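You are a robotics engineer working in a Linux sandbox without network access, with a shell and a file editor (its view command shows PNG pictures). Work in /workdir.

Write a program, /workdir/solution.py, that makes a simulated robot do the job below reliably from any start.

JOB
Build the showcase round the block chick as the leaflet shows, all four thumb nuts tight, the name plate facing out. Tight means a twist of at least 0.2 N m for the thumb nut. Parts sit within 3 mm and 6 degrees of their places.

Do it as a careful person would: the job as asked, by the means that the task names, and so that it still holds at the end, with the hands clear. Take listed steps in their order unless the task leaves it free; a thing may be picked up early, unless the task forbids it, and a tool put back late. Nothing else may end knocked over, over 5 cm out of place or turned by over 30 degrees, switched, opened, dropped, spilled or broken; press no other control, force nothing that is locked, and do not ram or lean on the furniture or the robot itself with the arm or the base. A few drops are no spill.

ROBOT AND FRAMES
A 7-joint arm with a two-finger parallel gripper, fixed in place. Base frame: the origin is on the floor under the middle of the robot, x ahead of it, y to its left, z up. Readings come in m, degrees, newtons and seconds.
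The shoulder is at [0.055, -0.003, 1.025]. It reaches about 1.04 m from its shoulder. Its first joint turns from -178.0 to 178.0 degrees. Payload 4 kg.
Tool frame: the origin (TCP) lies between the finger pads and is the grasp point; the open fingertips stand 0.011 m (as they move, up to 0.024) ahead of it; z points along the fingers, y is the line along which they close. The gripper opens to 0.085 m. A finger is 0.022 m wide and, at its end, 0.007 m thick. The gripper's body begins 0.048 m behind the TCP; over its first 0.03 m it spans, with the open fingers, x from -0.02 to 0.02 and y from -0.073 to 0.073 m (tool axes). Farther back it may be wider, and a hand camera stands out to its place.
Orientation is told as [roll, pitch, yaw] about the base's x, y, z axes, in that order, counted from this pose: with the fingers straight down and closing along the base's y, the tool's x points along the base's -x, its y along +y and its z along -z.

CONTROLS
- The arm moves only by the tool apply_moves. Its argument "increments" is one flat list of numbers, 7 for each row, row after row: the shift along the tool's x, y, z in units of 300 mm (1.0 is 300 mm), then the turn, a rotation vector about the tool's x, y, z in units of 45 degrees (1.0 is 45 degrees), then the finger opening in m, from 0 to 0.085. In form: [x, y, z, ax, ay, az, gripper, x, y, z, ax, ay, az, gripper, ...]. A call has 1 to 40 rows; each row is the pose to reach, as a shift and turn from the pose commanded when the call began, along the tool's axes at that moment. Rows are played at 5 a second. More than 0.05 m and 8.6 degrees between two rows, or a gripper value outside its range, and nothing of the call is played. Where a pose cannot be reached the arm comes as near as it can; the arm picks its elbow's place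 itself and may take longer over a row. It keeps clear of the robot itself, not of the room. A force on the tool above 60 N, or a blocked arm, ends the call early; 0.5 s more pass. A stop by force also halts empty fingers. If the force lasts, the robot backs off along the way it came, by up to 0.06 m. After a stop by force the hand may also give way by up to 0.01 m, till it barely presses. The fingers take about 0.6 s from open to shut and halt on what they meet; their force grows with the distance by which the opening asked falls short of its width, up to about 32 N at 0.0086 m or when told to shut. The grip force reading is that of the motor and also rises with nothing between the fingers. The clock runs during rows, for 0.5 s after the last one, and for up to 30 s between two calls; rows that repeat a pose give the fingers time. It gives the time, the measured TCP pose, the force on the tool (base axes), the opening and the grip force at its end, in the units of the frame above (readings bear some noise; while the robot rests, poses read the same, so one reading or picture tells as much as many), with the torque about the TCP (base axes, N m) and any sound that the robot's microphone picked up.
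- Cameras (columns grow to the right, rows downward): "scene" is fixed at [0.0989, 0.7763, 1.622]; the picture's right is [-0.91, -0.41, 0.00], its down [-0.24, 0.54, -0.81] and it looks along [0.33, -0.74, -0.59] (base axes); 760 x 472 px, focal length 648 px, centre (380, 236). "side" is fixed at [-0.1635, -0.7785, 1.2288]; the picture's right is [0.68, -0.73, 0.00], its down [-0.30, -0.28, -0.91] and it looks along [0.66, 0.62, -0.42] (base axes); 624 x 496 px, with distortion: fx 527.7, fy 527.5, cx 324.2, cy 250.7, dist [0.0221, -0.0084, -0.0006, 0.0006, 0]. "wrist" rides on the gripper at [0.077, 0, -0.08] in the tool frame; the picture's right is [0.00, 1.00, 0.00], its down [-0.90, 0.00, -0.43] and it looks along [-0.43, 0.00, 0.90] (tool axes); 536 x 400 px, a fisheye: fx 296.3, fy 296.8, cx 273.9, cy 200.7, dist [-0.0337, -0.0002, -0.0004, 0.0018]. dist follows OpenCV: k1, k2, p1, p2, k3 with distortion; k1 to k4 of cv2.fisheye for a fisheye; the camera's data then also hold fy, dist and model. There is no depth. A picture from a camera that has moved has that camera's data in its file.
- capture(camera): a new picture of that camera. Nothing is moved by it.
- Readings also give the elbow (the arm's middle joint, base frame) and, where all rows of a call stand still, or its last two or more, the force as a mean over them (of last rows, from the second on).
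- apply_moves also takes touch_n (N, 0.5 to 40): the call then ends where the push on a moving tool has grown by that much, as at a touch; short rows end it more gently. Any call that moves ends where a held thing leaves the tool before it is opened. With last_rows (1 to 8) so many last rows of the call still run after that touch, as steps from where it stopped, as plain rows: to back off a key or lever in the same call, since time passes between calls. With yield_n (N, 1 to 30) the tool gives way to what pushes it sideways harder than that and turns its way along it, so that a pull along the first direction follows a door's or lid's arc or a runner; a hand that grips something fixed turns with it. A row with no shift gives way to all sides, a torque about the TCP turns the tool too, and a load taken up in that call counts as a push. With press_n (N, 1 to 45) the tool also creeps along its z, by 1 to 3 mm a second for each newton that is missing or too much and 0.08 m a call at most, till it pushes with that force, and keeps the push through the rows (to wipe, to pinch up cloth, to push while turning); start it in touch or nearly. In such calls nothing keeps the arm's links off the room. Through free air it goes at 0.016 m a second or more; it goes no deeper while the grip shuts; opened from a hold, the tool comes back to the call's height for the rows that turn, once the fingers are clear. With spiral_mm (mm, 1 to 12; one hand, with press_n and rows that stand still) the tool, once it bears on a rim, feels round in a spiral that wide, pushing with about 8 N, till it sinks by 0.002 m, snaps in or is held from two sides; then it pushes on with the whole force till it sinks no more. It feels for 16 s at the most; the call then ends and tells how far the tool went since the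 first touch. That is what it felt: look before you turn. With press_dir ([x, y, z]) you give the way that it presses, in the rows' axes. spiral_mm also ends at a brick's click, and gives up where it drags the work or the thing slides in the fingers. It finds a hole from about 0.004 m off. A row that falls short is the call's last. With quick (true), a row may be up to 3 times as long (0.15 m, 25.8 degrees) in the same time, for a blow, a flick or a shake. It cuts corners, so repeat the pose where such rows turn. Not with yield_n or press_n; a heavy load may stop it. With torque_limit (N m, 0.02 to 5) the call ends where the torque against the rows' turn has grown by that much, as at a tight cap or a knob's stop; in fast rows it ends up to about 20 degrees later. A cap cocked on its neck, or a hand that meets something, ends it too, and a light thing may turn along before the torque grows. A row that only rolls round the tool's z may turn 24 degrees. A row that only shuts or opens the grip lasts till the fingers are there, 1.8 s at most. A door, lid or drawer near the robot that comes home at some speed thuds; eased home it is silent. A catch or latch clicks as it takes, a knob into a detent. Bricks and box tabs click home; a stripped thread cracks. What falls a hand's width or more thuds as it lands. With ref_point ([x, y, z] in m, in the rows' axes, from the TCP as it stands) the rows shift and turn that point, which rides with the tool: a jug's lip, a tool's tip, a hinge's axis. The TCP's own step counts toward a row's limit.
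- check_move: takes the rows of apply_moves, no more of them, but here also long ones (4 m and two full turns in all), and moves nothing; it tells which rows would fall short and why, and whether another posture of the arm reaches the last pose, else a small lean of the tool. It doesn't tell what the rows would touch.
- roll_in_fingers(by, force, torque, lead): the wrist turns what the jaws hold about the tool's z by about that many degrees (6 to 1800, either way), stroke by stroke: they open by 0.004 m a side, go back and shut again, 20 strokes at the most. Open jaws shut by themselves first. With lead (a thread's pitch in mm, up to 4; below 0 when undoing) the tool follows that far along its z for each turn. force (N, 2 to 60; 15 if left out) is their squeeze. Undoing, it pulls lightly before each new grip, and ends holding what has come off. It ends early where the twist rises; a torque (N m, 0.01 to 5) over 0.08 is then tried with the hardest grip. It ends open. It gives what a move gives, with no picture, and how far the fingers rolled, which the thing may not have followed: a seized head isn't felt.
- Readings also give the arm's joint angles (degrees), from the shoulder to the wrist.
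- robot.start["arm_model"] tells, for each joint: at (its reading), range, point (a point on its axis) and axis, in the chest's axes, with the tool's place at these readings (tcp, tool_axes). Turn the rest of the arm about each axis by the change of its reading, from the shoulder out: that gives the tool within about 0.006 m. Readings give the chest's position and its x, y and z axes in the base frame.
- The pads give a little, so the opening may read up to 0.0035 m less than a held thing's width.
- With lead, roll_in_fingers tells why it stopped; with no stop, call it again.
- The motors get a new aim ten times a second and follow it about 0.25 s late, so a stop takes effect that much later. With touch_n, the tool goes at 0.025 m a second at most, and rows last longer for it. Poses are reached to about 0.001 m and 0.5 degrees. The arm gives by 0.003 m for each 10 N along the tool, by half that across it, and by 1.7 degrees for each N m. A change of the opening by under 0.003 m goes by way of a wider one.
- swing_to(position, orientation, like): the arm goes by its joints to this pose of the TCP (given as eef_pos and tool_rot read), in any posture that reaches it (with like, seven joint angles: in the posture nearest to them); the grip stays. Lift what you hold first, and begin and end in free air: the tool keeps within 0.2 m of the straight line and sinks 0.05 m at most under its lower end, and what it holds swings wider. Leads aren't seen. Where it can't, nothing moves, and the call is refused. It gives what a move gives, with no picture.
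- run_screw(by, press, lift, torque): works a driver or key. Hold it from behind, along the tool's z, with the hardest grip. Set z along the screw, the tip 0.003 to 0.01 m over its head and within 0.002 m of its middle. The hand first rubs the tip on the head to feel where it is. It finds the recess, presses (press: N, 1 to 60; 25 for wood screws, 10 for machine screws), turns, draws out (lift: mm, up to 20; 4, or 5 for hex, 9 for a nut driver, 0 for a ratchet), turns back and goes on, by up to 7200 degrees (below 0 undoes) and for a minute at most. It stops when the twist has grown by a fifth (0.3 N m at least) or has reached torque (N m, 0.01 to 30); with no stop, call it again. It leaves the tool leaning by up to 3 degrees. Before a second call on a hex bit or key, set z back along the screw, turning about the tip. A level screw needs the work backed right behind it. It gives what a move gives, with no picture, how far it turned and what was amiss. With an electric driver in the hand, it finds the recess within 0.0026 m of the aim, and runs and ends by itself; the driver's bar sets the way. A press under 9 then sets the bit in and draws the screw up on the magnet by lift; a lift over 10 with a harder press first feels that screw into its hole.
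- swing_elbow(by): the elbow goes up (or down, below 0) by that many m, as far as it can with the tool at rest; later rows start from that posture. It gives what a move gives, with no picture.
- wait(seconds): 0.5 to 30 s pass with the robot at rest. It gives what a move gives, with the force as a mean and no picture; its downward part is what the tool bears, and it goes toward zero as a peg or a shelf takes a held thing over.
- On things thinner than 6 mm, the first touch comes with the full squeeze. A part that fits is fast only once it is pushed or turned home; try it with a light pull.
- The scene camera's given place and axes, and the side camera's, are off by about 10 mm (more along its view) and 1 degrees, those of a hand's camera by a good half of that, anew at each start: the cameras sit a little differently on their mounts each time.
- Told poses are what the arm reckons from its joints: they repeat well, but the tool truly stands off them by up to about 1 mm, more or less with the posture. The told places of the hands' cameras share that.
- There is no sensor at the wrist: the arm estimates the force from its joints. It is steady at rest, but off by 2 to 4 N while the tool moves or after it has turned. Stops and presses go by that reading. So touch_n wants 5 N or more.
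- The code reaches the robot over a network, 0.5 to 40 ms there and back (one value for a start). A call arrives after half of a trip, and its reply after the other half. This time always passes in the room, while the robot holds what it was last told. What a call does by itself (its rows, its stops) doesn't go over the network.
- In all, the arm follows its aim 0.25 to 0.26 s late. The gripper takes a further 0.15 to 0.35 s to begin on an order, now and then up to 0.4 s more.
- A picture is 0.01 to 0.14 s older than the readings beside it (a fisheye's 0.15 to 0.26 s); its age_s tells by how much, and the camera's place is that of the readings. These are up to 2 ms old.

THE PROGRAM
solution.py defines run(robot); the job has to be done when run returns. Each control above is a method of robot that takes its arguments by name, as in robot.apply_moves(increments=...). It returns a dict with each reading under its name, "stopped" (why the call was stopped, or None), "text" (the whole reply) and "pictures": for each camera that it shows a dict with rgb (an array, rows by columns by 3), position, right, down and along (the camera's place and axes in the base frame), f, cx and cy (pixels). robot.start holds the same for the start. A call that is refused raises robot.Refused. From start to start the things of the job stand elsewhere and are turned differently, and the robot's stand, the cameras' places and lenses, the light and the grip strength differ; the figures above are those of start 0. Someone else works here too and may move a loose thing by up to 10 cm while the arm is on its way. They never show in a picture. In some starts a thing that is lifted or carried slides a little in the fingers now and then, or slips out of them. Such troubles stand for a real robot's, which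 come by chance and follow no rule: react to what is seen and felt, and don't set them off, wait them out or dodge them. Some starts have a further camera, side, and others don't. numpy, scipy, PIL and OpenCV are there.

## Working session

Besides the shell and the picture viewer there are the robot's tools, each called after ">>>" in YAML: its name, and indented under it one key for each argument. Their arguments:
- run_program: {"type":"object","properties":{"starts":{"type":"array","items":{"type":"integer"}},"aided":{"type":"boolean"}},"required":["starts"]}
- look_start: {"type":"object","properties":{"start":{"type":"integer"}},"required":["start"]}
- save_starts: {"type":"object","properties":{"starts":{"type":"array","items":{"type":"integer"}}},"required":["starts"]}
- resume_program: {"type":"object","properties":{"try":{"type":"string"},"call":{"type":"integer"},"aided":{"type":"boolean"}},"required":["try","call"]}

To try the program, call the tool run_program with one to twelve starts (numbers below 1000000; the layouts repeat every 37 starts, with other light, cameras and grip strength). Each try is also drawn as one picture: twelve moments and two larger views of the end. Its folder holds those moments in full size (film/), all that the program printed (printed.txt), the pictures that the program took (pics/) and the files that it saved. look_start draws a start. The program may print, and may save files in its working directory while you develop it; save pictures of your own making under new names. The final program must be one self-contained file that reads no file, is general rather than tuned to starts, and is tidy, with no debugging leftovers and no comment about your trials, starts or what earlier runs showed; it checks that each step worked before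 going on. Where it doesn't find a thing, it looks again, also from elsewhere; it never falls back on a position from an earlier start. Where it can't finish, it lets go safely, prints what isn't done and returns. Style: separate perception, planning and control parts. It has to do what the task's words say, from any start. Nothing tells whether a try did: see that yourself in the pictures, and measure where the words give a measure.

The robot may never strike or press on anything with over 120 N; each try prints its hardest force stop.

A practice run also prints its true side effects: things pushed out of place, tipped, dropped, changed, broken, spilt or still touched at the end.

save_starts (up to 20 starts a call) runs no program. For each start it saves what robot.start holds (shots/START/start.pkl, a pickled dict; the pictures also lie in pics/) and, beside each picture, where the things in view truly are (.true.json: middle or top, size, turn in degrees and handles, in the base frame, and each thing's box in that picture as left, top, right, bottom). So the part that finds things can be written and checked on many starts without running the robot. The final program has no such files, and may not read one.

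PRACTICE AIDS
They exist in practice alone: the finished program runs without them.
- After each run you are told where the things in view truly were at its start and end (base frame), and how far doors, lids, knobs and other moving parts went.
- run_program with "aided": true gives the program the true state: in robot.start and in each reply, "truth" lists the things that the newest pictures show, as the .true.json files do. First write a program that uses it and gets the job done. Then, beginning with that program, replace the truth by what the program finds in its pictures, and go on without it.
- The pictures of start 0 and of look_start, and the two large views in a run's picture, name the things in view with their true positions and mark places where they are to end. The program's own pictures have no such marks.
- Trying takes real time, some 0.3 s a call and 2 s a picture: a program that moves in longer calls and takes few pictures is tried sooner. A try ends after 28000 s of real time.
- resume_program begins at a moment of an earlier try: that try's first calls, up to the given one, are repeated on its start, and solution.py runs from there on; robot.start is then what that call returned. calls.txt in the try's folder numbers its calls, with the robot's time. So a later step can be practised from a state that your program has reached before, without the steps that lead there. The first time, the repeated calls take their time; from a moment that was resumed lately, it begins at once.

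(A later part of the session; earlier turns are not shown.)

>>> run_program:
  starts: [0,8,13,20]
  aided: true

```text
start 0: the program ran to its end; ended at 428 s after 279 calls; force stops 0; side effects: none; picture: runs/015_start0/film.png
truly, at the start (base frame, m): showcase base middle [0.485, -0.189, 0.816], turned 7.0 degrees; thrust bearing middle [0.469, -0.358, 0.754], turned 166.0 degrees; red turntable middle [0.38, -0.525, 0.762], turned -90.0 degrees; block chick middle [0.532, -0.373, 0.776], turned 7.0 degrees; showcase lid middle [0.535, -0.505, 0.765], turned -90.0 degrees; slotted post middle [0.37, -0.045, 0.799], turned -90.0 degrees; clear pane middle [0.385, 0.09, 0.797], turned -90.0 degrees; slotted post middle [0.44, -0.045, 0.799], turned -90.0 degrees; clear pane middle [0.445, 0.09, 0.797], turned -90.0 degrees; slotted post middle [0.51, -0.045, 0.799], turned -90.0 degrees; clear pane middle [0.505, 0.09, 0.797], turned -90.0 degrees; slotted post middle [0.58, -0.045, 0.799], turned -90.0 degrees; clear pane middle [0.565, 0.09, 0.797], turned -90.0 degrees; name plate middle [0.585, -0.365, 0.763], turned -90.0 degrees; thumb nut middle [0.297, -0.384, 0.747], turned 74.0 degrees; thumb nut middle [0.289, -0.276, 0.747], turned 69.0 degrees
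truly, at the end (base frame, m): showcase base middle [0.486, -0.189, 0.816], turned 7.0 degrees; thrust bearing middle [0.485, -0.179, 0.776], turned 173.0 degrees; red turntable middle [0.485, -0.179, 0.794], turned -53.0 degrees; block chick middle [0.485, -0.176, 0.826], turned 6.0 degrees; showcase lid middle [0.535, -0.505, 0.765], turned -90.0 degrees; slotted post middle [0.56, -0.239, 0.817], turned -83.0 degrees; clear pane middle [0.552, -0.17, 0.819], turned -83.0 degrees; slotted post middle [0.544, -0.103, 0.817], turned -83.0 degrees; clear pane middle [0.479, 0.049, 0.791], turned -93.0 degrees; slotted post middle [0.425, -0.254, 0.817], turned -83.0 degrees; clear pane middle [0.508, 0.09, 0.797], turned -90.0 degrees; slotted post middle [0.409, -0.119, 0.817], turned -83.0 degrees; clear pane middle [0.565, 0.09, 0.797], turned -90.0 degrees; name plate middle [0.585, -0.365, 0.763], turned -90.0 degrees; thumb nut middle [0.297, -0.384, 0.747], turned 74.0 degrees; thumb nut middle [0.289, -0.276, 0.747], turned 69.0 degrees
pane: it has slid in the fingers; trying again
pane: it slipped out of the fingers; trying again
Stopped: the pane can't be found.
Not in place or not tight: pane, pane, pane, lid, nut, nut, nut, nut, name plate.

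start 8: the program ran to its end; ended at 1073 s after 390 calls; force stops 0; side effects: none; picture: runs/015_start8/film.png
truly, at the start (base frame, m): showcase base middle [0.474, 0.382, 0.816], turned -45.0 degrees; thrust bearing middle [0.556, 0.17, 0.754], turned -59.0 degrees; red turntable middle [0.605, 0.074, 0.762], turned -45.0 degrees; block chick middle [0.347, 0.269, 0.776], turned -143.0 degrees; showcase lid middle [0.7, 0.198, 0.765], turned -45.0 degrees; slotted post middle [0.258, 0.407, 0.799], turned -45.0 degrees; clear pane middle [0.173, 0.513, 0.797], turned -45.0 degrees; slotted post middle [0.308, 0.456, 0.799], turned -45.0 degrees; clear pane middle [0.216, 0.555, 0.797], turned -45.0 degrees; slotted post middle [0.357, 0.506, 0.799], turned -45.0 degrees; clear pane middle [0.258, 0.598, 0.797], turned -45.0 degrees; slotted post middle [0.407, 0.555, 0.799], turned -45.0 degrees; clear pane middle [0.301, 0.64, 0.797], turned -45.0 degrees; name plate middle [0.636, 0.332, 0.763], turned -45.0 degrees; thumb nut middle [0.522, 0.532, 0.75], turned -24.0 degrees; thumb nut middle [0.102, 0.444, 0.747], turned 15.0 degrees
truly, at the end (base frame, m): showcase base middle [0.465, 0.393, 0.816], turned -44.0 degrees; thrust bearing middle [0.473, 0.401, 0.776], turned -14.0 degrees; red turntable middle [0.473, 0.401, 0.794], turned -15.0 degrees; block chick middle [0.477, 0.404, 0.826], turned -44.0 degrees; showcase lid middle [0.474, 0.401, 0.883], turned -45.0 degrees; slotted post middle [0.569, 0.402, 0.817], turned -45.0 degrees; clear pane middle [0.52, 0.451, 0.819], turned -44.0 degrees; slotted post middle [0.471, 0.498, 0.817], turned -44.0 degrees; clear pane middle [0.522, 0.354, 0.819], turned -134.0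 degrees; slotted post middle [0.474, 0.305, 0.817], turned -44.0 degrees; clear pane middle [0.425, 0.449, 0.819], turned -134.0 degrees; slotted post middle [0.376, 0.4, 0.817], turned -45.0 degrees; clear pane middle [0.425, 0.353, 0.819], turned -44.0 degrees; name plate middle [0.406, 0.332, 0.781], turned -44.0 degrees; thumb nut middle [0.376, 0.4, 0.882], turned -141.0 degrees; thumb nut middle [0.473, 0.304, 0.882], turned 105.0 degrees
The showcase is built.

start 13: the program ran to its end; ended at 1074 s after 425 calls; force stops 0; side effects: none; picture: runs/015_start13/film.png
truly, at the start (base frame, m): showcase base middle [0.542, 0.376, 0.816], turned 138.0 degrees; thrust bearing middle [0.431, 0.264, 0.754], turned -123.0 degrees; red turntable middle [0.646, 0.089, 0.762], turned -9.0 degrees; block chick middle [0.686, 0.291, 0.776], turned 26.0 degrees; showcase lid middle [0.771, 0.198, 0.765], turned -45.0 degrees; slotted post middle [0.329, 0.407, 0.799], turned -45.0 degrees; clear pane middle [0.244, 0.513, 0.797], turned -45.0 degrees; slotted post middle [0.378, 0.456, 0.799], turned -45.0 degrees; clear pane middle [0.286, 0.555, 0.797], turned -45.0 degrees; slotted post middle [0.428, 0.506, 0.799], turned -45.0 degrees; clear pane middle [0.329, 0.598, 0.797], turned -45.0 degrees; slotted post middle [0.477, 0.555, 0.799], turned -45.0 degrees; clear pane middle [0.371, 0.64, 0.797], turned -45.0 degrees; name plate middle [0.707, 0.332, 0.763], turned -45.0 degrees; thumb nut middle [0.17, 0.452, 0.747], turned 18.0 degrees; thumb nut middle [0.202, 0.509, 0.756], turned 31.0 degrees
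truly, at the end (base frame, m): showcase base middle [0.518, 0.373, 0.816], turned 138.0 degrees; thrust bearing middle [0.511, 0.365, 0.776], turned -118.0 degrees; red turntable middle [0.512, 0.366, 0.794], turned 24.0 degrees; block chick middle [0.509, 0.363, 0.826], turned 139.0 degrees; showcase lid middle [0.512, 0.365, 0.883], turned -42.0 degrees; slotted post middle [0.608, 0.37, 0.817], turned -39.0 degrees; clear pane middle [0.557, 0.417, 0.819], turned -42.0 degrees; slotted post middle [0.507, 0.462, 0.817], turned -42.0 degrees; clear pane middle [0.563, 0.32, 0.819], turned -132.0 degrees; slotted post middle [0.516, 0.27, 0.817], turned -42.0 degrees; clear pane middle [0.462, 0.412, 0.819], turned -132.0 degrees; slotted post middle [0.415, 0.361, 0.817], turned -42.0 degrees; clear pane middle [0.466, 0.315, 0.819], turned -42.0 degrees; name plate middle [0.575, 0.437, 0.781], turned 138.0 degrees; thumb nut middle [0.607, 0.37, 0.882], turned 90.0 degrees; thumb nut middle [0.516, 0.27, 0.882], turned 113.0 degrees
The showcase is built.

start 20: the program ran to its end; ended at 279 s after 185 calls; force stops 0; side effects: none; picture: runs/015_start20/film.png
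truly, at the start (base frame, m): showcase base middle [0.474, 0.311, 0.816], turned -45.0 degrees; thrust bearing middle [0.511, 0.059, 0.754], turned 168.0 degrees; red turntable middle [0.605, 0.004, 0.762], turned -45.0 degrees; block chick middle [0.565, 0.19, 0.776], turned -45.0 degrees; showcase lid middle [0.7, 0.127, 0.765], turned -45.0 degrees; slotted post middle [0.258, 0.336, 0.799], turned -45.0 degrees; clear pane middle [0.173, 0.442, 0.797], turned -45.0 degrees; slotted post middle [0.308, 0.385, 0.799], turned -45.0 degrees; clear pane middle [0.216, 0.484, 0.797], turned -45.0 degrees; slotted post middle [0.357, 0.435, 0.799], turned -45.0 degrees; clear pane middle [0.258, 0.527, 0.797], turned -45.0 degrees; slotted post middle [0.407, 0.484, 0.799], turned -45.0 degrees; clear pane middle [0.301, 0.569, 0.797], turned -45.0 degrees; name plate middle [0.636, 0.262, 0.763], turned -45.0 degrees; thumb nut middle [0.089, 0.457, 0.756], turned -80.0 degrees; thumb nut middle [0.33, 0.157, 0.747], turned 129.0 degrees
truly, at the end (base frame, m): showcase base middle [0.463, 0.32, 0.816], turned -44.0 degrees; thrust bearing middle [0.47, 0.326, 0.776], turned -155.0 degrees; red turntable middle [0.471, 0.327, 0.794], turned 0.0 degrees; block chick middle [0.474, 0.33, 0.826], turned -44.0 degrees; showcase lid middle [0.7, 0.127, 0.765], turned -45.0 degrees; slotted post middle [0.567, 0.328, 0.817], turned -44.0 degrees; clear pane middle [0.173, 0.442, 0.797], turned -45.0 degrees; slotted post middle [0.435, 0.171, 0.76], turned -81.0 degrees; clear pane middle [0.216, 0.484, 0.797], turned -45.0 degrees; slotted post middle [0.357, 0.435, 0.799], turned -45.0 degrees; clear pane middle [0.258, 0.527, 0.797], turned -45.0 degrees; slotted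 post middle [0.407, 0.484, 0.799], turned -45.0 degrees; clear pane middle [0.301, 0.569, 0.797], turned -45.0 degrees; name plate middle [0.636, 0.262, 0.763], turned -45.0 degrees; thumb nut middle [0.089, 0.457, 0.756], turned -80.0 degrees; thumb nut middle [0.33, 0.157, 0.747], turned 129.0 degrees
bearing: it slipped out of the fingers; trying again
chick: it slipped out of the fingers; trying again
post: it has slid in the fingers; trying again
post: it slipped out of the fingers; trying again
Stopped: the post can't be found.
Not in place or not tight: post, post, post, pane, pane, pane, pane, lid, nut, nut, nut, nut, name plate.
```

View /workdir/runs/015_start8/film.png

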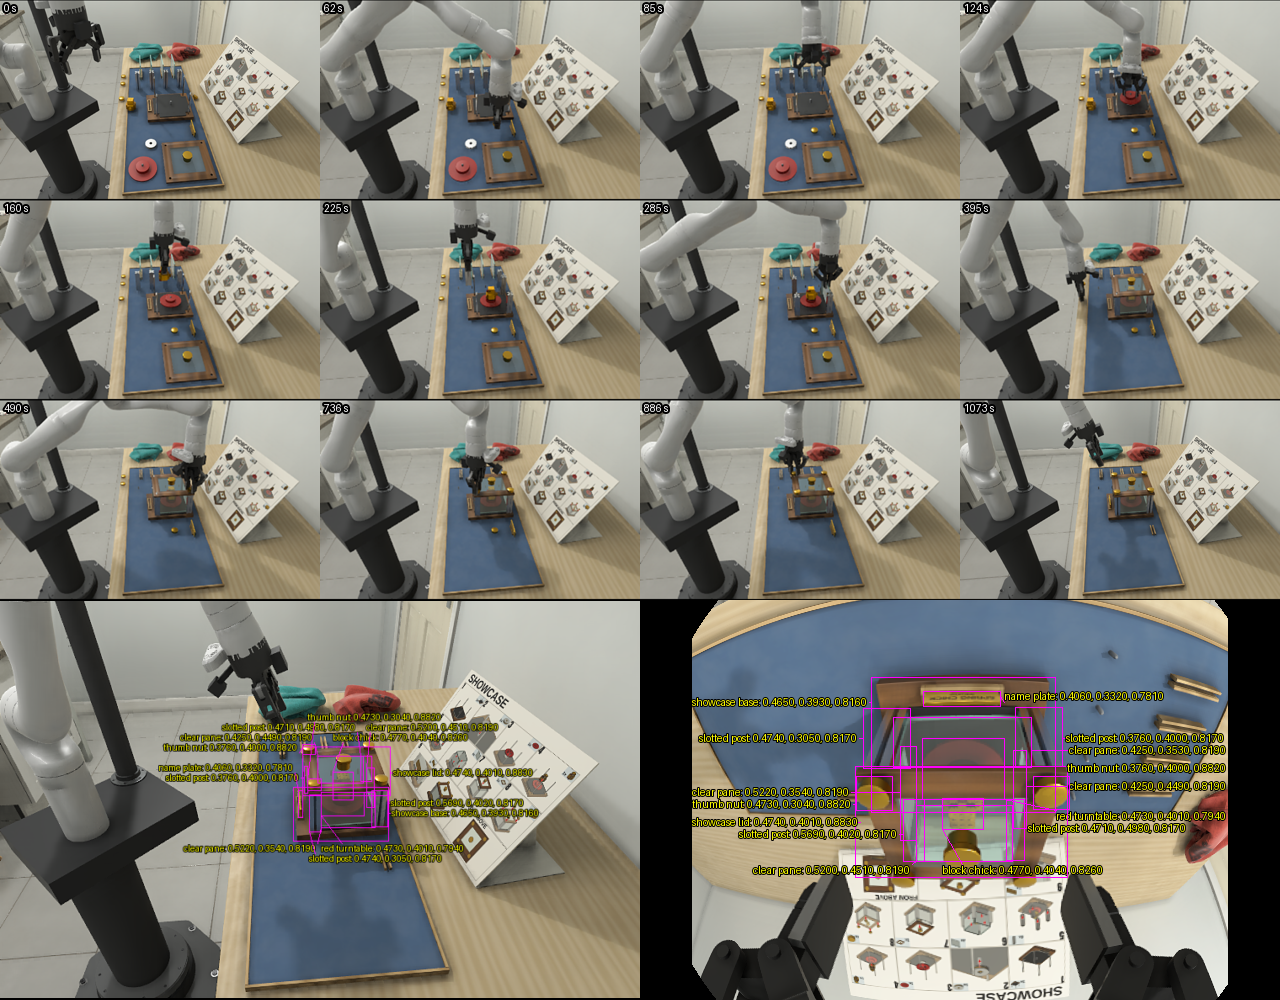

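```bash
cd /workdir; cat tmp/brief.py; echo; sed -n '/MOUNT pane/,$p' runs/015_start0/log.txt | cut -c1-220; echo ------; sed -n '/MOUNT bearing/,$p' runs/015_start20/log.txt | cut -c1-200
```

```text
import sys,re
skip=re.compile(sys.argv[2]) if len(sys.argv)>2 else None
for l in open(sys.argv[1]+'/log.txt'):
    l=re.sub(r'\s+',' ',l.rstrip()).replace('[ ','[').replace(' ]',']')
    l=re.sub(r'-0\.(?=[ \]])','0',l); l=re.sub(r'(\d)\.(?=[ \]])',r'\1',l)
    if not (skip and skip.search(l)): print(l[:220])

 207.2 c127 MOUNT pane cpu 20 real 365
 207.2 c127 GRASP pane lean 0 at [ 0.  -0.  90.9] open 22
 210.0 c129   v41 confirm pane True q1.00/60 d [ 0.2 -0.1  0. ] ERR[ 0.6  1.7 -0.2] dy0.0
 214.7 c132    held 4.0 g28.2
 218.8 c134   v42 hand pane q0.95/56 n5 tool d[  1.1   0.2 -11.1] r[-0.1 -0.2 -0.3] ERR[-0.6  2.7 14. ] dy-0.1
 218.8 c134   v42 sight post q0.86/57 [-0.6  2.3  0. ] ERR[1.3 1.3 0.3] dy-0.8
 218.8 c134   v42 sight post q0.92/25 [ 0.3  1.4 -0. ] ERR[0.9 1.2 0.3] dy-0.3
 222.6 c136    sink to 89.0: 89.4
 222.6 c137   v43 hand pane q0.97/35 n1 tool d[-0.1  0.1 -0.1] r[-0.1 -0.2  0.3] ERR[-0.7  3.2 13.2] dy-0.3
 222.6 c138    > apply 17 {'touch': 10} [ 553.4 -169.6  864. ] [  0.   -0.3 -82.8] F [-1.2  1.  -0.9] Tz -0.05 o4.0 g28.5 J7 100 row 17: touch; the commanded pose now lies on the row's line  
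 226.9 c139    > apply 2 {'touch': 10} [ 553.7 -169.7  864. ] [  0.   -0.3 -83.3] F [-0.8 -0.5  1.3] Tz 0.02 o4.0 g28.3 J7 100 row 2: touch; the commanded pose now lies on the row's line,  
 228.1 c139    sink to 6.0: 13.5
 228.1 c140    > apply 8 {'touch': 8} [ 553.7 -169.7  864.1] [ -0.5  -0.4 -83.3] F [-0.8 -0.1  0.1] Tz -0.11 o4.0 g28.1 J7 99 row 4: touch; the commanded pose now lies on the row's line,  
 229.5 c141    > apply 8 {'touch': 8} [ 553.3 -169.3  864.1] [  0.   -0.3 -83.3] F [ 0.4  0.4 -0.7] Tz 0.02 o4.0 g27.8 J7 100 row 5: touch; the commanded pose now lies on the row's line,  
 231.0 c141    sink to -2.0: 13.6
 231.0 c141    lower False pane
 235.1 c144   v44 hand pane q0.96/46 n1 tool d[-0.1  0.1 -0. ] r[-0.1  0.   0.1] ERR[-0.6  3.  14.1] dy-0.5
 235.1 c144   v44 sight post q0.93/56 [-1.2  1.6  0. ] ERR[0.8 1.6 0.3] dy-1.9
 235.1 c144   v44 sight post q0.84/19 [-0.1  0.2 -0. ] ERR[0.5 1.  0.3] dy1.7
 238.8 c146    sink to 89.0: 88.6
 238.8 c147   v45 hand pane q0.98/45 n1 tool d[ 0.4  0.1 -0.1] r[-0.1 -0.1  0. ] ERR[-0.1  2.9 13.5] dy-0.4
 238.8 c148    > apply 17 {'touch': 10} [ 552.4 -170.2  864. ] [ -0.5  -0.4 -83.3] F [-1.6  1.9  0.3] Tz 0.03 o4.0 g28.5 J7 100 row 17: touch; the commanded pose now lies on the row's line  
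 243.0 c149    > apply 2 {'touch': 10} [ 552.5 -170.3  864.1] [ -0.1  -0.3 -83.4] F [-0.2 -0.2  1.6] Tz -0.03 o4.0 g27.9 J7 100 row 2: touch; the commanded pose now lies on the row's line,  
 244.2 c149    sink to 6.0: 13.6
 244.2 c150    > apply 8 {'touch': 8} [ 552.8 -170.2  864. ] [ -0.1  -0.4 -82.9] F [-1.1  1.6 -0.3] Tz 0.04 o4.0 g27.6 J7 100 row 3: touch; the commanded pose now lies on the row's line,  
 245.4 c151    > apply 8 {'touch': 8} [ 553.4 -170.2  864.2] [ -0.2  -0.3 -83.4] F [-0.7  0.8  0.8] Tz -0.04 o4.0 g28.5 J7 100 row 4: touch; the commanded pose now lies on the row's line,  
 246.8 c151    sink to -2.0: 13.7
 246.8 c151    lower False pane
 250.9 c154   v46 hand pane q0.93/46 n1 tool d[ 0.1  0.2 -0.1] r[-0.1 -0.1 -0. ] ERR[ 0.1  2.6 13.8] dy-0.6
 250.9 c154   v46 sight post q0.89/56 [-1.   1.3 -0. ] ERR[0.9 1.3 0.3] dy-2.3
 250.9 c154   v46 sight post q0.83/18 [ 0.1 -0.3 -0. ] ERR[0.7 0.5 0.3] dy0.1
 254.6 c156    sink to 89.0: 88.4
 254.6 c157   v47 hand pane q0.97/35 n1 tool d[ 0.2  0.  -0. ] r[-0.1 -0.1  0.1] ERR[-0.1  2.8 14.2] dy-0.2
 254.6 c158    > apply 17 {'touch': 10} [ 552.7 -169.9  864. ] [ -0.3  -0.4 -83.4] F [ 0.  -0.7 -0.4] Tz -0.05 o4.0 g27.8 J7 100 row 17: touch; the commanded pose now lies on the row's line  
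 258.8 c159    > apply 2 {'touch': 10} [ 553.1 -170.   864. ] [ -0.3  -0.4 -83.4] F [-2.  -0.4  0.8] Tz -0.01 o4.0 g27.8 J7 100 row 2: touch; the commanded pose now lies on the row's line,  
 260.0 c159    sink to 6.0: 13.6
 260.0 c160    > apply 8 {'touch': 8} [ 552.8 -169.5  864. ] [ -0.1  -0.4 -83. ] F [ 0.2 -1.2  0.4] Tz 0.05 o4.0 g28.2 J7 100 row 5: touch; the commanded pose now lies on the row's line,  
 261.6 c161    > apply 8 {'touch': 8} [ 552.5 -169.4  864. ] [ -0.1  -0.4 -83. ] F [-0.6 -0.1  0.7] Tz 0.02 o4.0 g27.8 J7 100 row 4: touch; the commanded pose now lies on the row's line,  
 263.0 c161    sink to -2.0: 13.6
 263.0 c161    lower False pane
 267.1 c164   v48 hand pane q0.95/56 n1 tool d[ 0.2  0.  -0.1] r[-0.1 -0.   0. ] ERR[-0.4  3.3 13.5] dy0.2
 267.1 c164   v48 sight post q0.88/56 [-1.6  1.1 -0. ] ERR[0.4 1.1 0.3] dy-0.6
 267.1 c164   v48 sight post q0.82/17 [ 0.2  0.  -0. ] ERR[0.8 0.8 0.3] dy-0.0
 270.8 c166    sink to 89.0: 89.4
 270.8 c167   v49 hand pane q0.91/35 n1 tool d[ 0.  0. -0.] r[-0.1 -0.1  0. ] ERR[-0.2  2.5 14.2] dy-0.3
 270.8 c168    > apply 17 {'touch': 10} [ 551.5 -170.4  864. ] [ -0.3  -0.4 -83.2] F [-2.   0.6 -0.5] Tz 0.0 o4.0 g28.1 J7 100 row 17: touch; the commanded pose now lies on the row's line  
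 275.1 c169    > apply 2 {'touch': 10} [ 551.4 -170.5  864. ] [ -0.3  -0.3 -82.8] F [0.2 3.  0.9] Tz -0.07 o4.0 g28.2 J7 101 row 2: touch; the commanded pose now lies on the row's line,  
 276.3 c169    sink to 6.0: 13.7
 276.3 c170    > apply 8 {'touch': 8} [ 551.5 -170.6  864. ] [ -0.3  -0.3 -82.7] F [-0.2  3.6 -0.1] Tz -0.05 o4.0 g28.2 J7 101 row 4: touch; the commanded pose now lies on the row's line,  
 277.6 c171    > apply 8 {'touch': 8} [ 551.4 -170.6  864. ] [ -0.1  -0.4 -82.9] F [0.  0.5 0.4] Tz -0.02 o4.0 g28.1 J7 100 row 3: touch; the commanded pose now lies on the row's line,  
 278.9 c171    sink to -2.0: 13.7
 278.9 c171    lower False pane
 283.0 c174   v50 hand pane q0.93/46 n1 tool d[-0.2  0.1 -0. ] r[-0. -0.  0.] ERR[ 0.2  3.2 13.4] dy-0.5 TILT1
 283.0 c174   v50 sight post q0.91/57 [-1.4  0.3  0. ] ERR[0.5 1.3 0.3] dy0.3
 283.0 c174   v50 sight post q0.83/18 [-0.1 -0.5 -0. ] ERR[0.5 0.2 0.3] dy-1.0
 284.5 c176    > apply 10 {'touch': 6} [ 552.6 -170.5  957.8] [ -0.3  -0.3 -83.4] F [-0.2  0.6  1.1] Tz 0.01 o4.0 g27.5 J7 103 row 3: touch; the commanded pose now lies on the row's line,  
 285.6 c177    > apply 10 {'touch': 6} [ 553.3 -170.6  957.7] [ -0.4  -0.2 -83. ] F [-1.9  1.7  1.5] Tz -0.04 o4.0 g28.0 J7 103 row 3: touch; the commanded pose now lies on the row's line,  
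 286.7 c177    sink to 89.0: 107.4
 286.7 c177    lower False pane
 289.0 c180   v51 hand pane q0.96/46 n5 tool d[-2.  -0.1 -2.2] r[-0.   1.8  0. ] ERR[-0.2  3.4 15.9] dy-0.0 TILT2
 289.0 c180 PRINT pane: it has slid in the fingers; trying again
 289.0 c180 SET DOWN
 292.3 c182   v52 hand pane q0.93/45 n1 tool d[ 0.3 -0.1  0.1] r[-0.1  0.1 -0.2] ERR[-0.7  2.3 20.3] dy-0.1
 292.3 c183    > apply 12 {'touch': 6} [385.5  89.4 846.2] [ -0.6   1.4 -89.7] F [ 0.5 -0.1  1.9] Tz -0.03 o4.0 g28.3 J7 58 row 6: touch; the commanded pose now lies on the row's line,  
 294.1 c184    > apply 8 {'touch': 6} [386.   89.4 846.2] [ -0.6   1.4 -89.7] F [ 1.2 -0.3 -0.2] Tz -0.05 o4.0 g28.4 J7 58 row 3: touch; the commanded pose now lies on the row's line,  
 295.2 c184    sink to -1.5: 20.1
 297.7 c186 SEARCH pane [385.7  91.7 749.3] y89.9 t0.1
 303.8 c192 FOUND pane [385.5  90.4 749.3] y90.2 t0.0 ERR[ 0.5  0.4 -0.2] dy0.2
 303.8 c192 MOUNT pane cpu 23 real 631
 303.8 c192 GRASP pane lean 0 at [-0.   0.  90.9] open 22
 309.0 c194   v56 confirm pane True q0.77/60 d [ 0.  -0.5  0. ] ERR[ 0.5 -0.1 -0.2] dy0.3
 313.8 c197    held 4.0 g28.7
 317.7 c199   v57 hand pane q0.94/64 n5 tool d[-0.1 -0.1 -1.5] r[ 0.1  0.8 -0.1] ERR[-0.5  0.6  0.9] dy0.0
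 317.7 c199   v57 sight post q1.00/21 [-2.1  0.3  0. ] ERR[-0.1  1.3  0.3] dy0.3
 317.7 c199   v57 sight post q0.91/58 [-0.4 -0.3 -0. ] ERR[0.2 0.5 0.3] dy-0.4
 321.4 c201    sink to 89.0: 89.1
 321.4 c202   v58 hand pane q1.00/49 n5 tool d[0.4 0.  6.6] r[0.  0.1 0. ] ERR[0.2 0.3 1.3] dy-0.4 TILT1
 325.5 c203    sink to 6.0: 7.8
 325.5 c204    > apply 5 {'touch': 8} [ 552.5 -172.   868.8] [ 0.1 -0.6 97.1] F [-0.7  0.8 -0.4] Tz -0.07 o4.0 g28.1 J7 -51 row 5: touch; the commanded pose now lies on the row's line,  
 327.1 c205    > apply 6 {'touch': 8} [ 551.5 -173.   869.1] [-0.3 -0.9 97. ] F [-0.3  0.1  0.9] Tz -0.01 o4.0 g28.3 J7 -50 row 5: touch; the commanded pose now lies on the row's line,  
 328.6 c205    sink to -2.0: 8.4
 328.6 c205    lower False pane
 332.7 c208   v59 hand pane q0.86/56 n5 tool d[ 1.2 -0.2  0.1] r[ 0.3 -0.2  0.2] ERR[ 1.  -0.5 10.1] dy0.1
 332.7 c208   v59 sight post q1.00/31 [-1.4  0.5  0. ] ERR[0.5 1.5 0.3] dy0.6
 332.7 c208   v59 sight post q0.91/57 [ 0.2 -0.3  0. ] ERR[0.8 0.4 0.3] dy-0.2
 336.4 c210    sink to 89.0: 88.8
 336.4 c211   v60 hand pane q0.89/54 n1 tool d[-0.3 -0.1 -0.3] r[ 0.1 -0.1 -0.1] ERR[ 1.1 -0.2 10.9] dy-0.3 TILT1
 340.4 c212    sink to 6.0: 10.0
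 340.4 c213    > apply 6 {'touch': 8} [ 552.2 -170.7  870.9] [-0.5 -0.6 96.6] F [ 0.7 -1.1  0.2] Tz -0.04 o4.0 g28.3 J7 -51 row 4: touch; the commanded pose now lies on the row's line,  
 341.8 c214    > apply 7 {'touch': 8} [ 550.9 -170.8  870.9] [-0.6 -0.6 97.2] F [-0.2  0.2  0.7] Tz 0.02 o4.0 g27.7 J7 -50 row 4: touch; the commanded pose now lies on the row's line,  
 343.2 c214    sink to -2.0: 10.1
 343.2 c214    lower False pane
 347.3 c217   v61 hand pane q0.97/60 n5 tool d[-0.4  0.1  9.1] r[-0.3  0.6 -0.3] ERR[-0.1  0.8  1.8] dy-0.3 TILT1
 347.3 c217   v61 sight post q0.97/29 [-2.   0.7  0. ] ERR[-0.1  0.7  0.3] dy-0.8
 347.3 c217   v61 sight post q0.93/58 [-0.1 -0.4  0. ] ERR[0.5 0.4 0.3] dy-0.3
 351.0 c219    sink to 89.0: 88.8
 351.0 c220   v62 hand pane q1.00/49 n1 tool d[-0.2  0.1 -0.1] r[-0.1  0.   0. ] ERR[0.1 1.  0.7] dy-0.2 TILT1
 355.1 c221    sink to 6.0: 5.7
 356.4 c222    sink to -2.0: 1.1
 356.4 c223   v63 hand pane q0.80/40 n5 tool d[-1.   0.  -0.4] r[-0.  -0.4 -0. ] ERR[0.3 1.4 1.3] dy0.1
 356.4 c223    lower True pane
 359.5 c226   v64 confirm base True q0.74/567 d [-1.3 -0.4  0. ] ERR[-0.4  0.7  0.3] dy-0.4
 359.5 c226   v64 sight pane q1.00/50 [0.3 1.2 0. ] ERR[ 0.2  0.8 -0.2] dy0.2
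 359.5 c226 MOUNT pane cpu 24 real 789
 359.5 c226 GRASP pane lean 0 at [-0.   0.  90.9] open 22
 362.3 c228   v65 confirm pane True q0.83/60 d [-0.4 -1.5  0. ] ERR[ 0.2  0.2 -0.2] dy-0.1
 367.1 c231    held 4.0 g28.1
 367.1 c232    > apply 20 {} [480.5 -73.6 993.8] [-0.2  0.  49.2] F [-1.3 -0.8 -1.4] Tz -0.06 o0.0 g25.5 J7 -108 row 15: the held thing left the tool; the commanded pose is  ['heard: thud'] 
 370.5 c232 PRINT pane: it slipped out of the fingers; trying again
 370.5 c232 SEARCH pane [481.  -73.5 902.7] y49.2 t0.2
 424.1 c278 PRINT Stopped: the pane can't be found.
 427.5 c279 PRINT Not in place or not tight: pane, pane, pane, lid, nut, nut, nut, nut, name plate.
 427.5 c279 END real 886
------
  61.8 c34 MOUNT bearing cpu 26 real 105
  61.8 c34 GRASP bearing lean 0 at [ 0.   0.  24.4] open 59
  68.0 c36   v15 confirm bearing True q1.00/64 d [-0.4  0.9  0. ] ERR[-0.8  0.1  0.1]
  72.9 c39    held 40.9 g30.0
  72.9 c40    > apply 15 {} [495.9 124.9 923.9] [   0.    -0.1 -141.7] F [-0.5  1.9 -0.7] Tz -0.19 o0.0 g22.3 J7 14 row 11: the held thing left the tool; the commanded pose is   
  75.6 c40 PRINT bearing: it slipped out of the fingers; trying again
  75.6 c40 SEARCH bearing [495.8 124.9 899.2] y-36.7 t0.1
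  81.3 c46 FOUND bearing [512.   60.1 749.1] y-45.0 t0.0 ERR[-0.  -0.9  0.1]
  81.3 c46 MOUNT bearing cpu 27 real 129
  81.3 c46 GRASP bearing lean 0 at [ 0.  -0.  24.4] open 59
  84.2 c48   v19 confirm bearing True q1.00/64 d [-0.3 -0.6  0. ] ERR[-0.3 -1.5  0.1]
  89.1 c51    held 41.5 g30.4
  93.0 c53   v20 hand bearing q1.00/48 n1 tool d[-0.1  0.2 -0.3] r[ 0.2  0.1 -0. ] ERR[-0.3 -1.2  0.5]
  93.0 c53   v20 confirm base True q0.95/211 d [ 0.3 -1.1  0. ] ERR[ 0.1 -2.4  0.1] dy-0.4
  98.2 c55    sink to -2.0: 0.7
  98.2 c55    lower True bearing
 101.1 c58   v21 confirm base True q0.87/186 d [-0.3  0.7  0. ] ERR[-0.2 -1.7  0.1] dy-0.4
 101.1 c58   v21 sight bearing q0.95/59 [-0.1  0.   0. ] ERR[-0.3 -0.6 -0.4]
 101.1 c58 MOUNT turntable cpu 27 real 158
 101.1 c58 GRASP turntable lean 0 at [ 0.  -0.  29.4] open 64
 104.7 c60   v22 confirm turntable True q0.81/79 d [-0.8  0.3 -0. ] ERR[-0.8 -1.5  0.6]
 109.5 c63    held 46.1 g30.0
 113.8 c65   v23 hand turntable q0.90/59 n1 tool d[0.2 0.2 0.6] r[-0.3 -0.1 -0. ] ERR[-0.2 -1.4  0.1]
 113.8 c65   v23 confirm base True q0.95/216 d [ 0.1 -1.  -0. ] ERR[-0.  -2.7  0.1] dy-0.4
 118.1 c67    sink to -2.0: -0.6
 118.1 c67    lower True turntable
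 120.5 c70   v24 confirm base True q0.89/211 d [0.7 0.2 0. ] ERR[ 0.7 -2.5  0.1] dy-0.4
 120.5 c70   v24 sight turntable q0.94/78 [ 0.8 -0.1 -0. ] ERR[ 0.5 -1.4  0.6]
 120.5 c70 MOUNT chick cpu 27 real 186
 120.5 c70 GRASP chick lean 0 at [ 0.  0. 59.] open 42
 125.1 c72   v25 confirm chick True q0.72/81 d [-0.1  0.4  0. ] ERR[-0.4 -0.6  0.1] dy-0.3
 129.5 c75    held 24.1 g29.7
 129.5 c76    > apply 13 {} [560.4 188.5 959.6] [   0.     0.5 -135.3] F [-1.   1.7 -2. ] Tz -0.08 o0.0 g24.8 J7 18 row 9: the held thing left the tool; the commanded pose is n  
 131.8 c76 PRINT chick: it slipped out of the fingers; trying again
 131.8 c76 SEARCH chick [560.3 188.4 900.8] y-45.3 t0.3
 137.5 c82 FOUND chick [561.2 187.8 749.1] y-45.9 t0.0 ERR[-0.9 -0.5  0.1] dy-0.9
 137.5 c82 MOUNT chick cpu 30 real 208
 137.5 c82 GRASP chick lean 0 at [ 0.  0. 59.] open 42
 143.8 c84   v29 confirm chick True q0.70/81 d [0.5 0.7 0. ] ERR[-0.4  0.3  0.1] dy0.4
 148.8 c87    held 24.1 g29.5
 151.9 c89   v30 hand chick q0.74/58 n5 tool d[-0.5  0.6  0. ] r[-0.1  0.2 -0.7] ERR[-0.  -1.2 -0.5] dy-0.2
 151.9 c89   v30 sight turntable q0.99/76 [-0.5  2.   0. ] ERR[-0.8  0.6  0.6]
 156.1 c91    sink to -2.0: 0.1
 156.1 c91    lower True chick
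 158.5 c94   v31 confirm base True q0.92/258 d [-0.2  1.1  0. ] ERR[ 0.5 -1.3  0.1] dy-0.3
 158.5 c94   v31 sight chick q0.67/84 [-0.   0.1  0. ] ERR[-0.8 -1.2  0.1] dy0.1
 158.5 c94 MOUNT post cpu 30 real 237
 158.5 c94 GRASP post lean 0 at [ 0.   0.  89.5] open 40
 161.1 c96   v32 confirm post True q1.00/60 d [-0.1 -0.6 -0. ] ERR[-0.3 -1.6  0.1] dy0.2
 165.7 c99    held 22.0 g29.8
 169.4 c101   v33 hand post q0.88/76 n1 tool d[-0.4  0.1 -0.1] r[0.1 0.2 0. ] ERR[-0.5 -1.3  0.3] dy-0.4
 169.4 c101   v33 sight rod tip q1.00/17 [-0.6  0.4  0. ] 
 172.8 c103    sink to 109.0: 109.1
 172.8 c104   v34 hand post q0.87/76 n5 tool d[0.5 0.1 0. ] r[-0.1  0.1 -0. ] ERR[-0.8 -1.5  0.2] dy-0.4
 177.7 c105    sink to 6.0: 5.8
 179.0 c106    sink to -2.0: -0.2
 179.0 c107   v35 hand post q0.85/68 n5 tool d[ 0.3  0.1 -0.1] r[-0.   0.1 -0.1] ERR[-0.8 -0.7  0.1] dy-0.5
 179.0 c107    lower True post
 182.3 c110   v36 confirm base True q0.90/232 d [-0.6 -0.1 -0. ] ERR[-0.2 -1.4  0.1] dy-0.3
 182.3 c110   v36 sight post q0.95/55 [ 0.4  0.7 -0. ] ERR[-0.7 -0.4  0.1] dy-0.2
 182.3 c110 MOUNT post cpu 31 real 286
 182.3 c110 GRASP post lean 0 at [ 0.  -0.  89.5] open 40
 185.4 c112   v37 confirm post True q1.00/60 d [ 0.2 -0.2 -0. ] ERR[-0.5 -0.5  0.1] dy-0.1
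 190.1 c115    held 22.0 g29.7
 193.2 c117   v38 hand post q0.86/78 n90 tool d[ 0.4  0.3 17.1] r[ 0.3 -0.1  0.3] ERR[ 0.4 -0.6  1. ] dy-0.0 TILT1
 193.2 c117 PRINT post: it has slid in the fingers; trying again
 193.2 c117 SET DOWN
 196.8 c119   v39 hand post q0.95/78 n1 tool d[ 0.6 -0.1  0.1] r[-0.1  0.1 -0. ] ERR[ 0.3 -0.9  1.3] dy-0.1
 200.0 c120    sink to -1.5: 1.1
 203.0 c122 SEARCH post [500.9 125.7 749.1] y0.0 t0.0
 208.8 c128 FOUND post [500.1 126.  749.1] y-0.4 t0.0 ERR[-0.9 -1.   0.1] dy-0.4
 208.8 c128 MOUNT post cpu 32 real 325
 208.8 c128 GRASP post lean 0 at [ 0.   0.  89.5] open 40
 210.8 c130   v43 confirm post True q1.00/60 d [ 0.2 -0.4 -0. ] ERR[-0.7 -1.4  0.1] dy-0.4
 215.2 c133    held 22.0 g29.8
 215.2 c134    > apply 16 {} [ 489.6  339.6 1005.3] [ -0.5   0.6 -55. ] F [-4.   5.1 -0.8] Tz -0.19 o0.0 g20.5 J7 73 row 15: the held thing left the tool; the commanded pose is  ['heard: thud'] 
 218.6 c134 PRINT post: it slipped out of the fingers; trying again
 218.6 c134 SEARCH post [488.4 339.9 916.1] y35.0 t0.8
 220.5 c135 SWING [ 499.4  324.2 1057.7] y-55.0 t160.0 [ 502.6  318.4 1058.9] y-55.7 t160.3
 221.4 c137    > swing 0 {} [ 499.5  324.4 1107.4] [  0.2  19.7 -55. ] F [0.9 0.4 0. ] Tz -0.28 o85.3 g0.0 J7 82   
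 275.2 c184 PRINT Stopped: the post can't be found.
 278.5 c185 PRINT Not in place or not tight: post, post, post, pane, pane, pane, pane, lid, nut, nut, nut, nut, name plate.
 278.5 c185 END real 410
```

```bash
cd /workdir; for d in runs/*; do echo "$d grasps=$(grep -c 'held ' $d/log.txt 2>/dev/null) :: $(grep -h -E 'slip|slid' $d/printed.txt 2>/dev/null | sed 's/; trying again//; s/ the fingers//' | tr '\n' ';')"; done; grep -h "left the tool" runs/*/log.txt | cut -c1-200
```

```text
runs/003_start0 grasps= :: 
runs/004_start36 grasps= :: 
runs/005_start36 grasps= :: 
runs/006_start36 grasps= :: 
runs/007_start36 grasps= :: 
runs/008_start13 grasps= :: 
runs/008_start14 grasps= :: 
runs/008_start15 grasps= :: 
runs/008_start2 grasps= :: 
runs/008_start29 grasps= :: 
runs/008_start30 grasps= :: 
runs/008_start35 grasps= :: 
runs/008_start8 grasps= :: 
runs/009_start0 grasps= :: 
runs/010_start1 grasps=5 :: 
runs/010_start13 grasps=5 :: 
runs/010_start29 grasps=6 :: 
runs/010_start8 grasps=7 :: 
runs/011_start20 grasps=15 :: lid: it slipped out of;
runs/011_start33 grasps=15 :: 
runs/011_start5 grasps=8 :: 
runs/011_start8 grasps=14 :: bearing: it slipped out of;post: it slipped out of;
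runs/012_start20 grasps= :: 
runs/012_start5 grasps= :: 
runs/013_start13 grasps=3 :: 
runs/013_start2 grasps=2 :: 
runs/013_start36 grasps=4 :: 
runs/013_start8 grasps=5 :: name plate: it slipped out of;
runs/014_start0 grasps=21 :: nut: it has slid in;nut: it has slid in;nut: it has slid in;
runs/014_start13 grasps=13 :: 
runs/014_start2 grasps=16 :: nut: it has slid in;
runs/014_start36 grasps=18 :: nut: it has slid in;nut: it has slid in;
runs/015_start0 grasps=11 :: pane: it has slid in;pane: it slipped out of;
runs/015_start13 grasps=21 :: 
runs/015_start20 grasps=12 :: bearing: it slipped out of;chick: it slipped out of;post: it has slid in;post: it slipped out of;
runs/015_start8 grasps=21 :: 
 323.6 c184     apply 16 {} [699.9 127.9 930.2] [  0.5   0.  -44.7] F [ 0.9 -1.4  1.1] Tz 0.08 o0.0 g22.4 J [  2  56 -28  42  23  85 114] stopped in row 9: the held thing left the tool; the commanded 
  98.7 c49     apply 16 {} [523.4 251.3 923.5] [-0.1 -0.4 89.2] F [-4.3  5.   1.4] Tz -0.25 o0.0 g30.5 J [  29   35    2   80   -2   64 -118] stopped in row 12: the held thing left the tool; the comma
 215.1 c128    > apply 20 {} [632.9 325.7 909. ] [ -0.2 -20.7  43.9] F [-0.8 -3.5  4.5] Tz -0.07 o0.0 g32.9 J7 -138 row 9: the held thing left the tool; the commanded pose is n  
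 367.1 c232    > apply 20 {} [480.5 -73.6 993.8] [-0.2  0.  49.2] F [-1.3 -0.8 -1.4] Tz -0.06 o0.0 g25.5 J7 -108 row 15: the held thing left the tool; the commanded pose is  ['heard: thud'] 
  72.9 c40    > apply 15 {} [495.9 124.9 923.9] [   0.    -0.1 -141.7] F [-0.5  1.9 -0.7] Tz -0.19 o0.0 g22.3 J7 14 row 11: the held thing left the tool; the commanded pose is   
 129.5 c76    > apply 13 {} [560.4 188.5 959.6] [   0.     0.5 -135.3] F [-1.   1.7 -2. ] Tz -0.08 o0.0 g24.8 J7 18 row 9: the held thing left the tool; the commanded pose is n  
 215.2 c134    > apply 16 {} [ 489.6  339.6 1005.3] [ -0.5   0.6 -55. ] F [-4.   5.1 -0.8] Tz -0.19 o0.0 g20.5 J7 73 row 15: the held thing left the tool; the commanded pose is  ['heard: thud'] 
```

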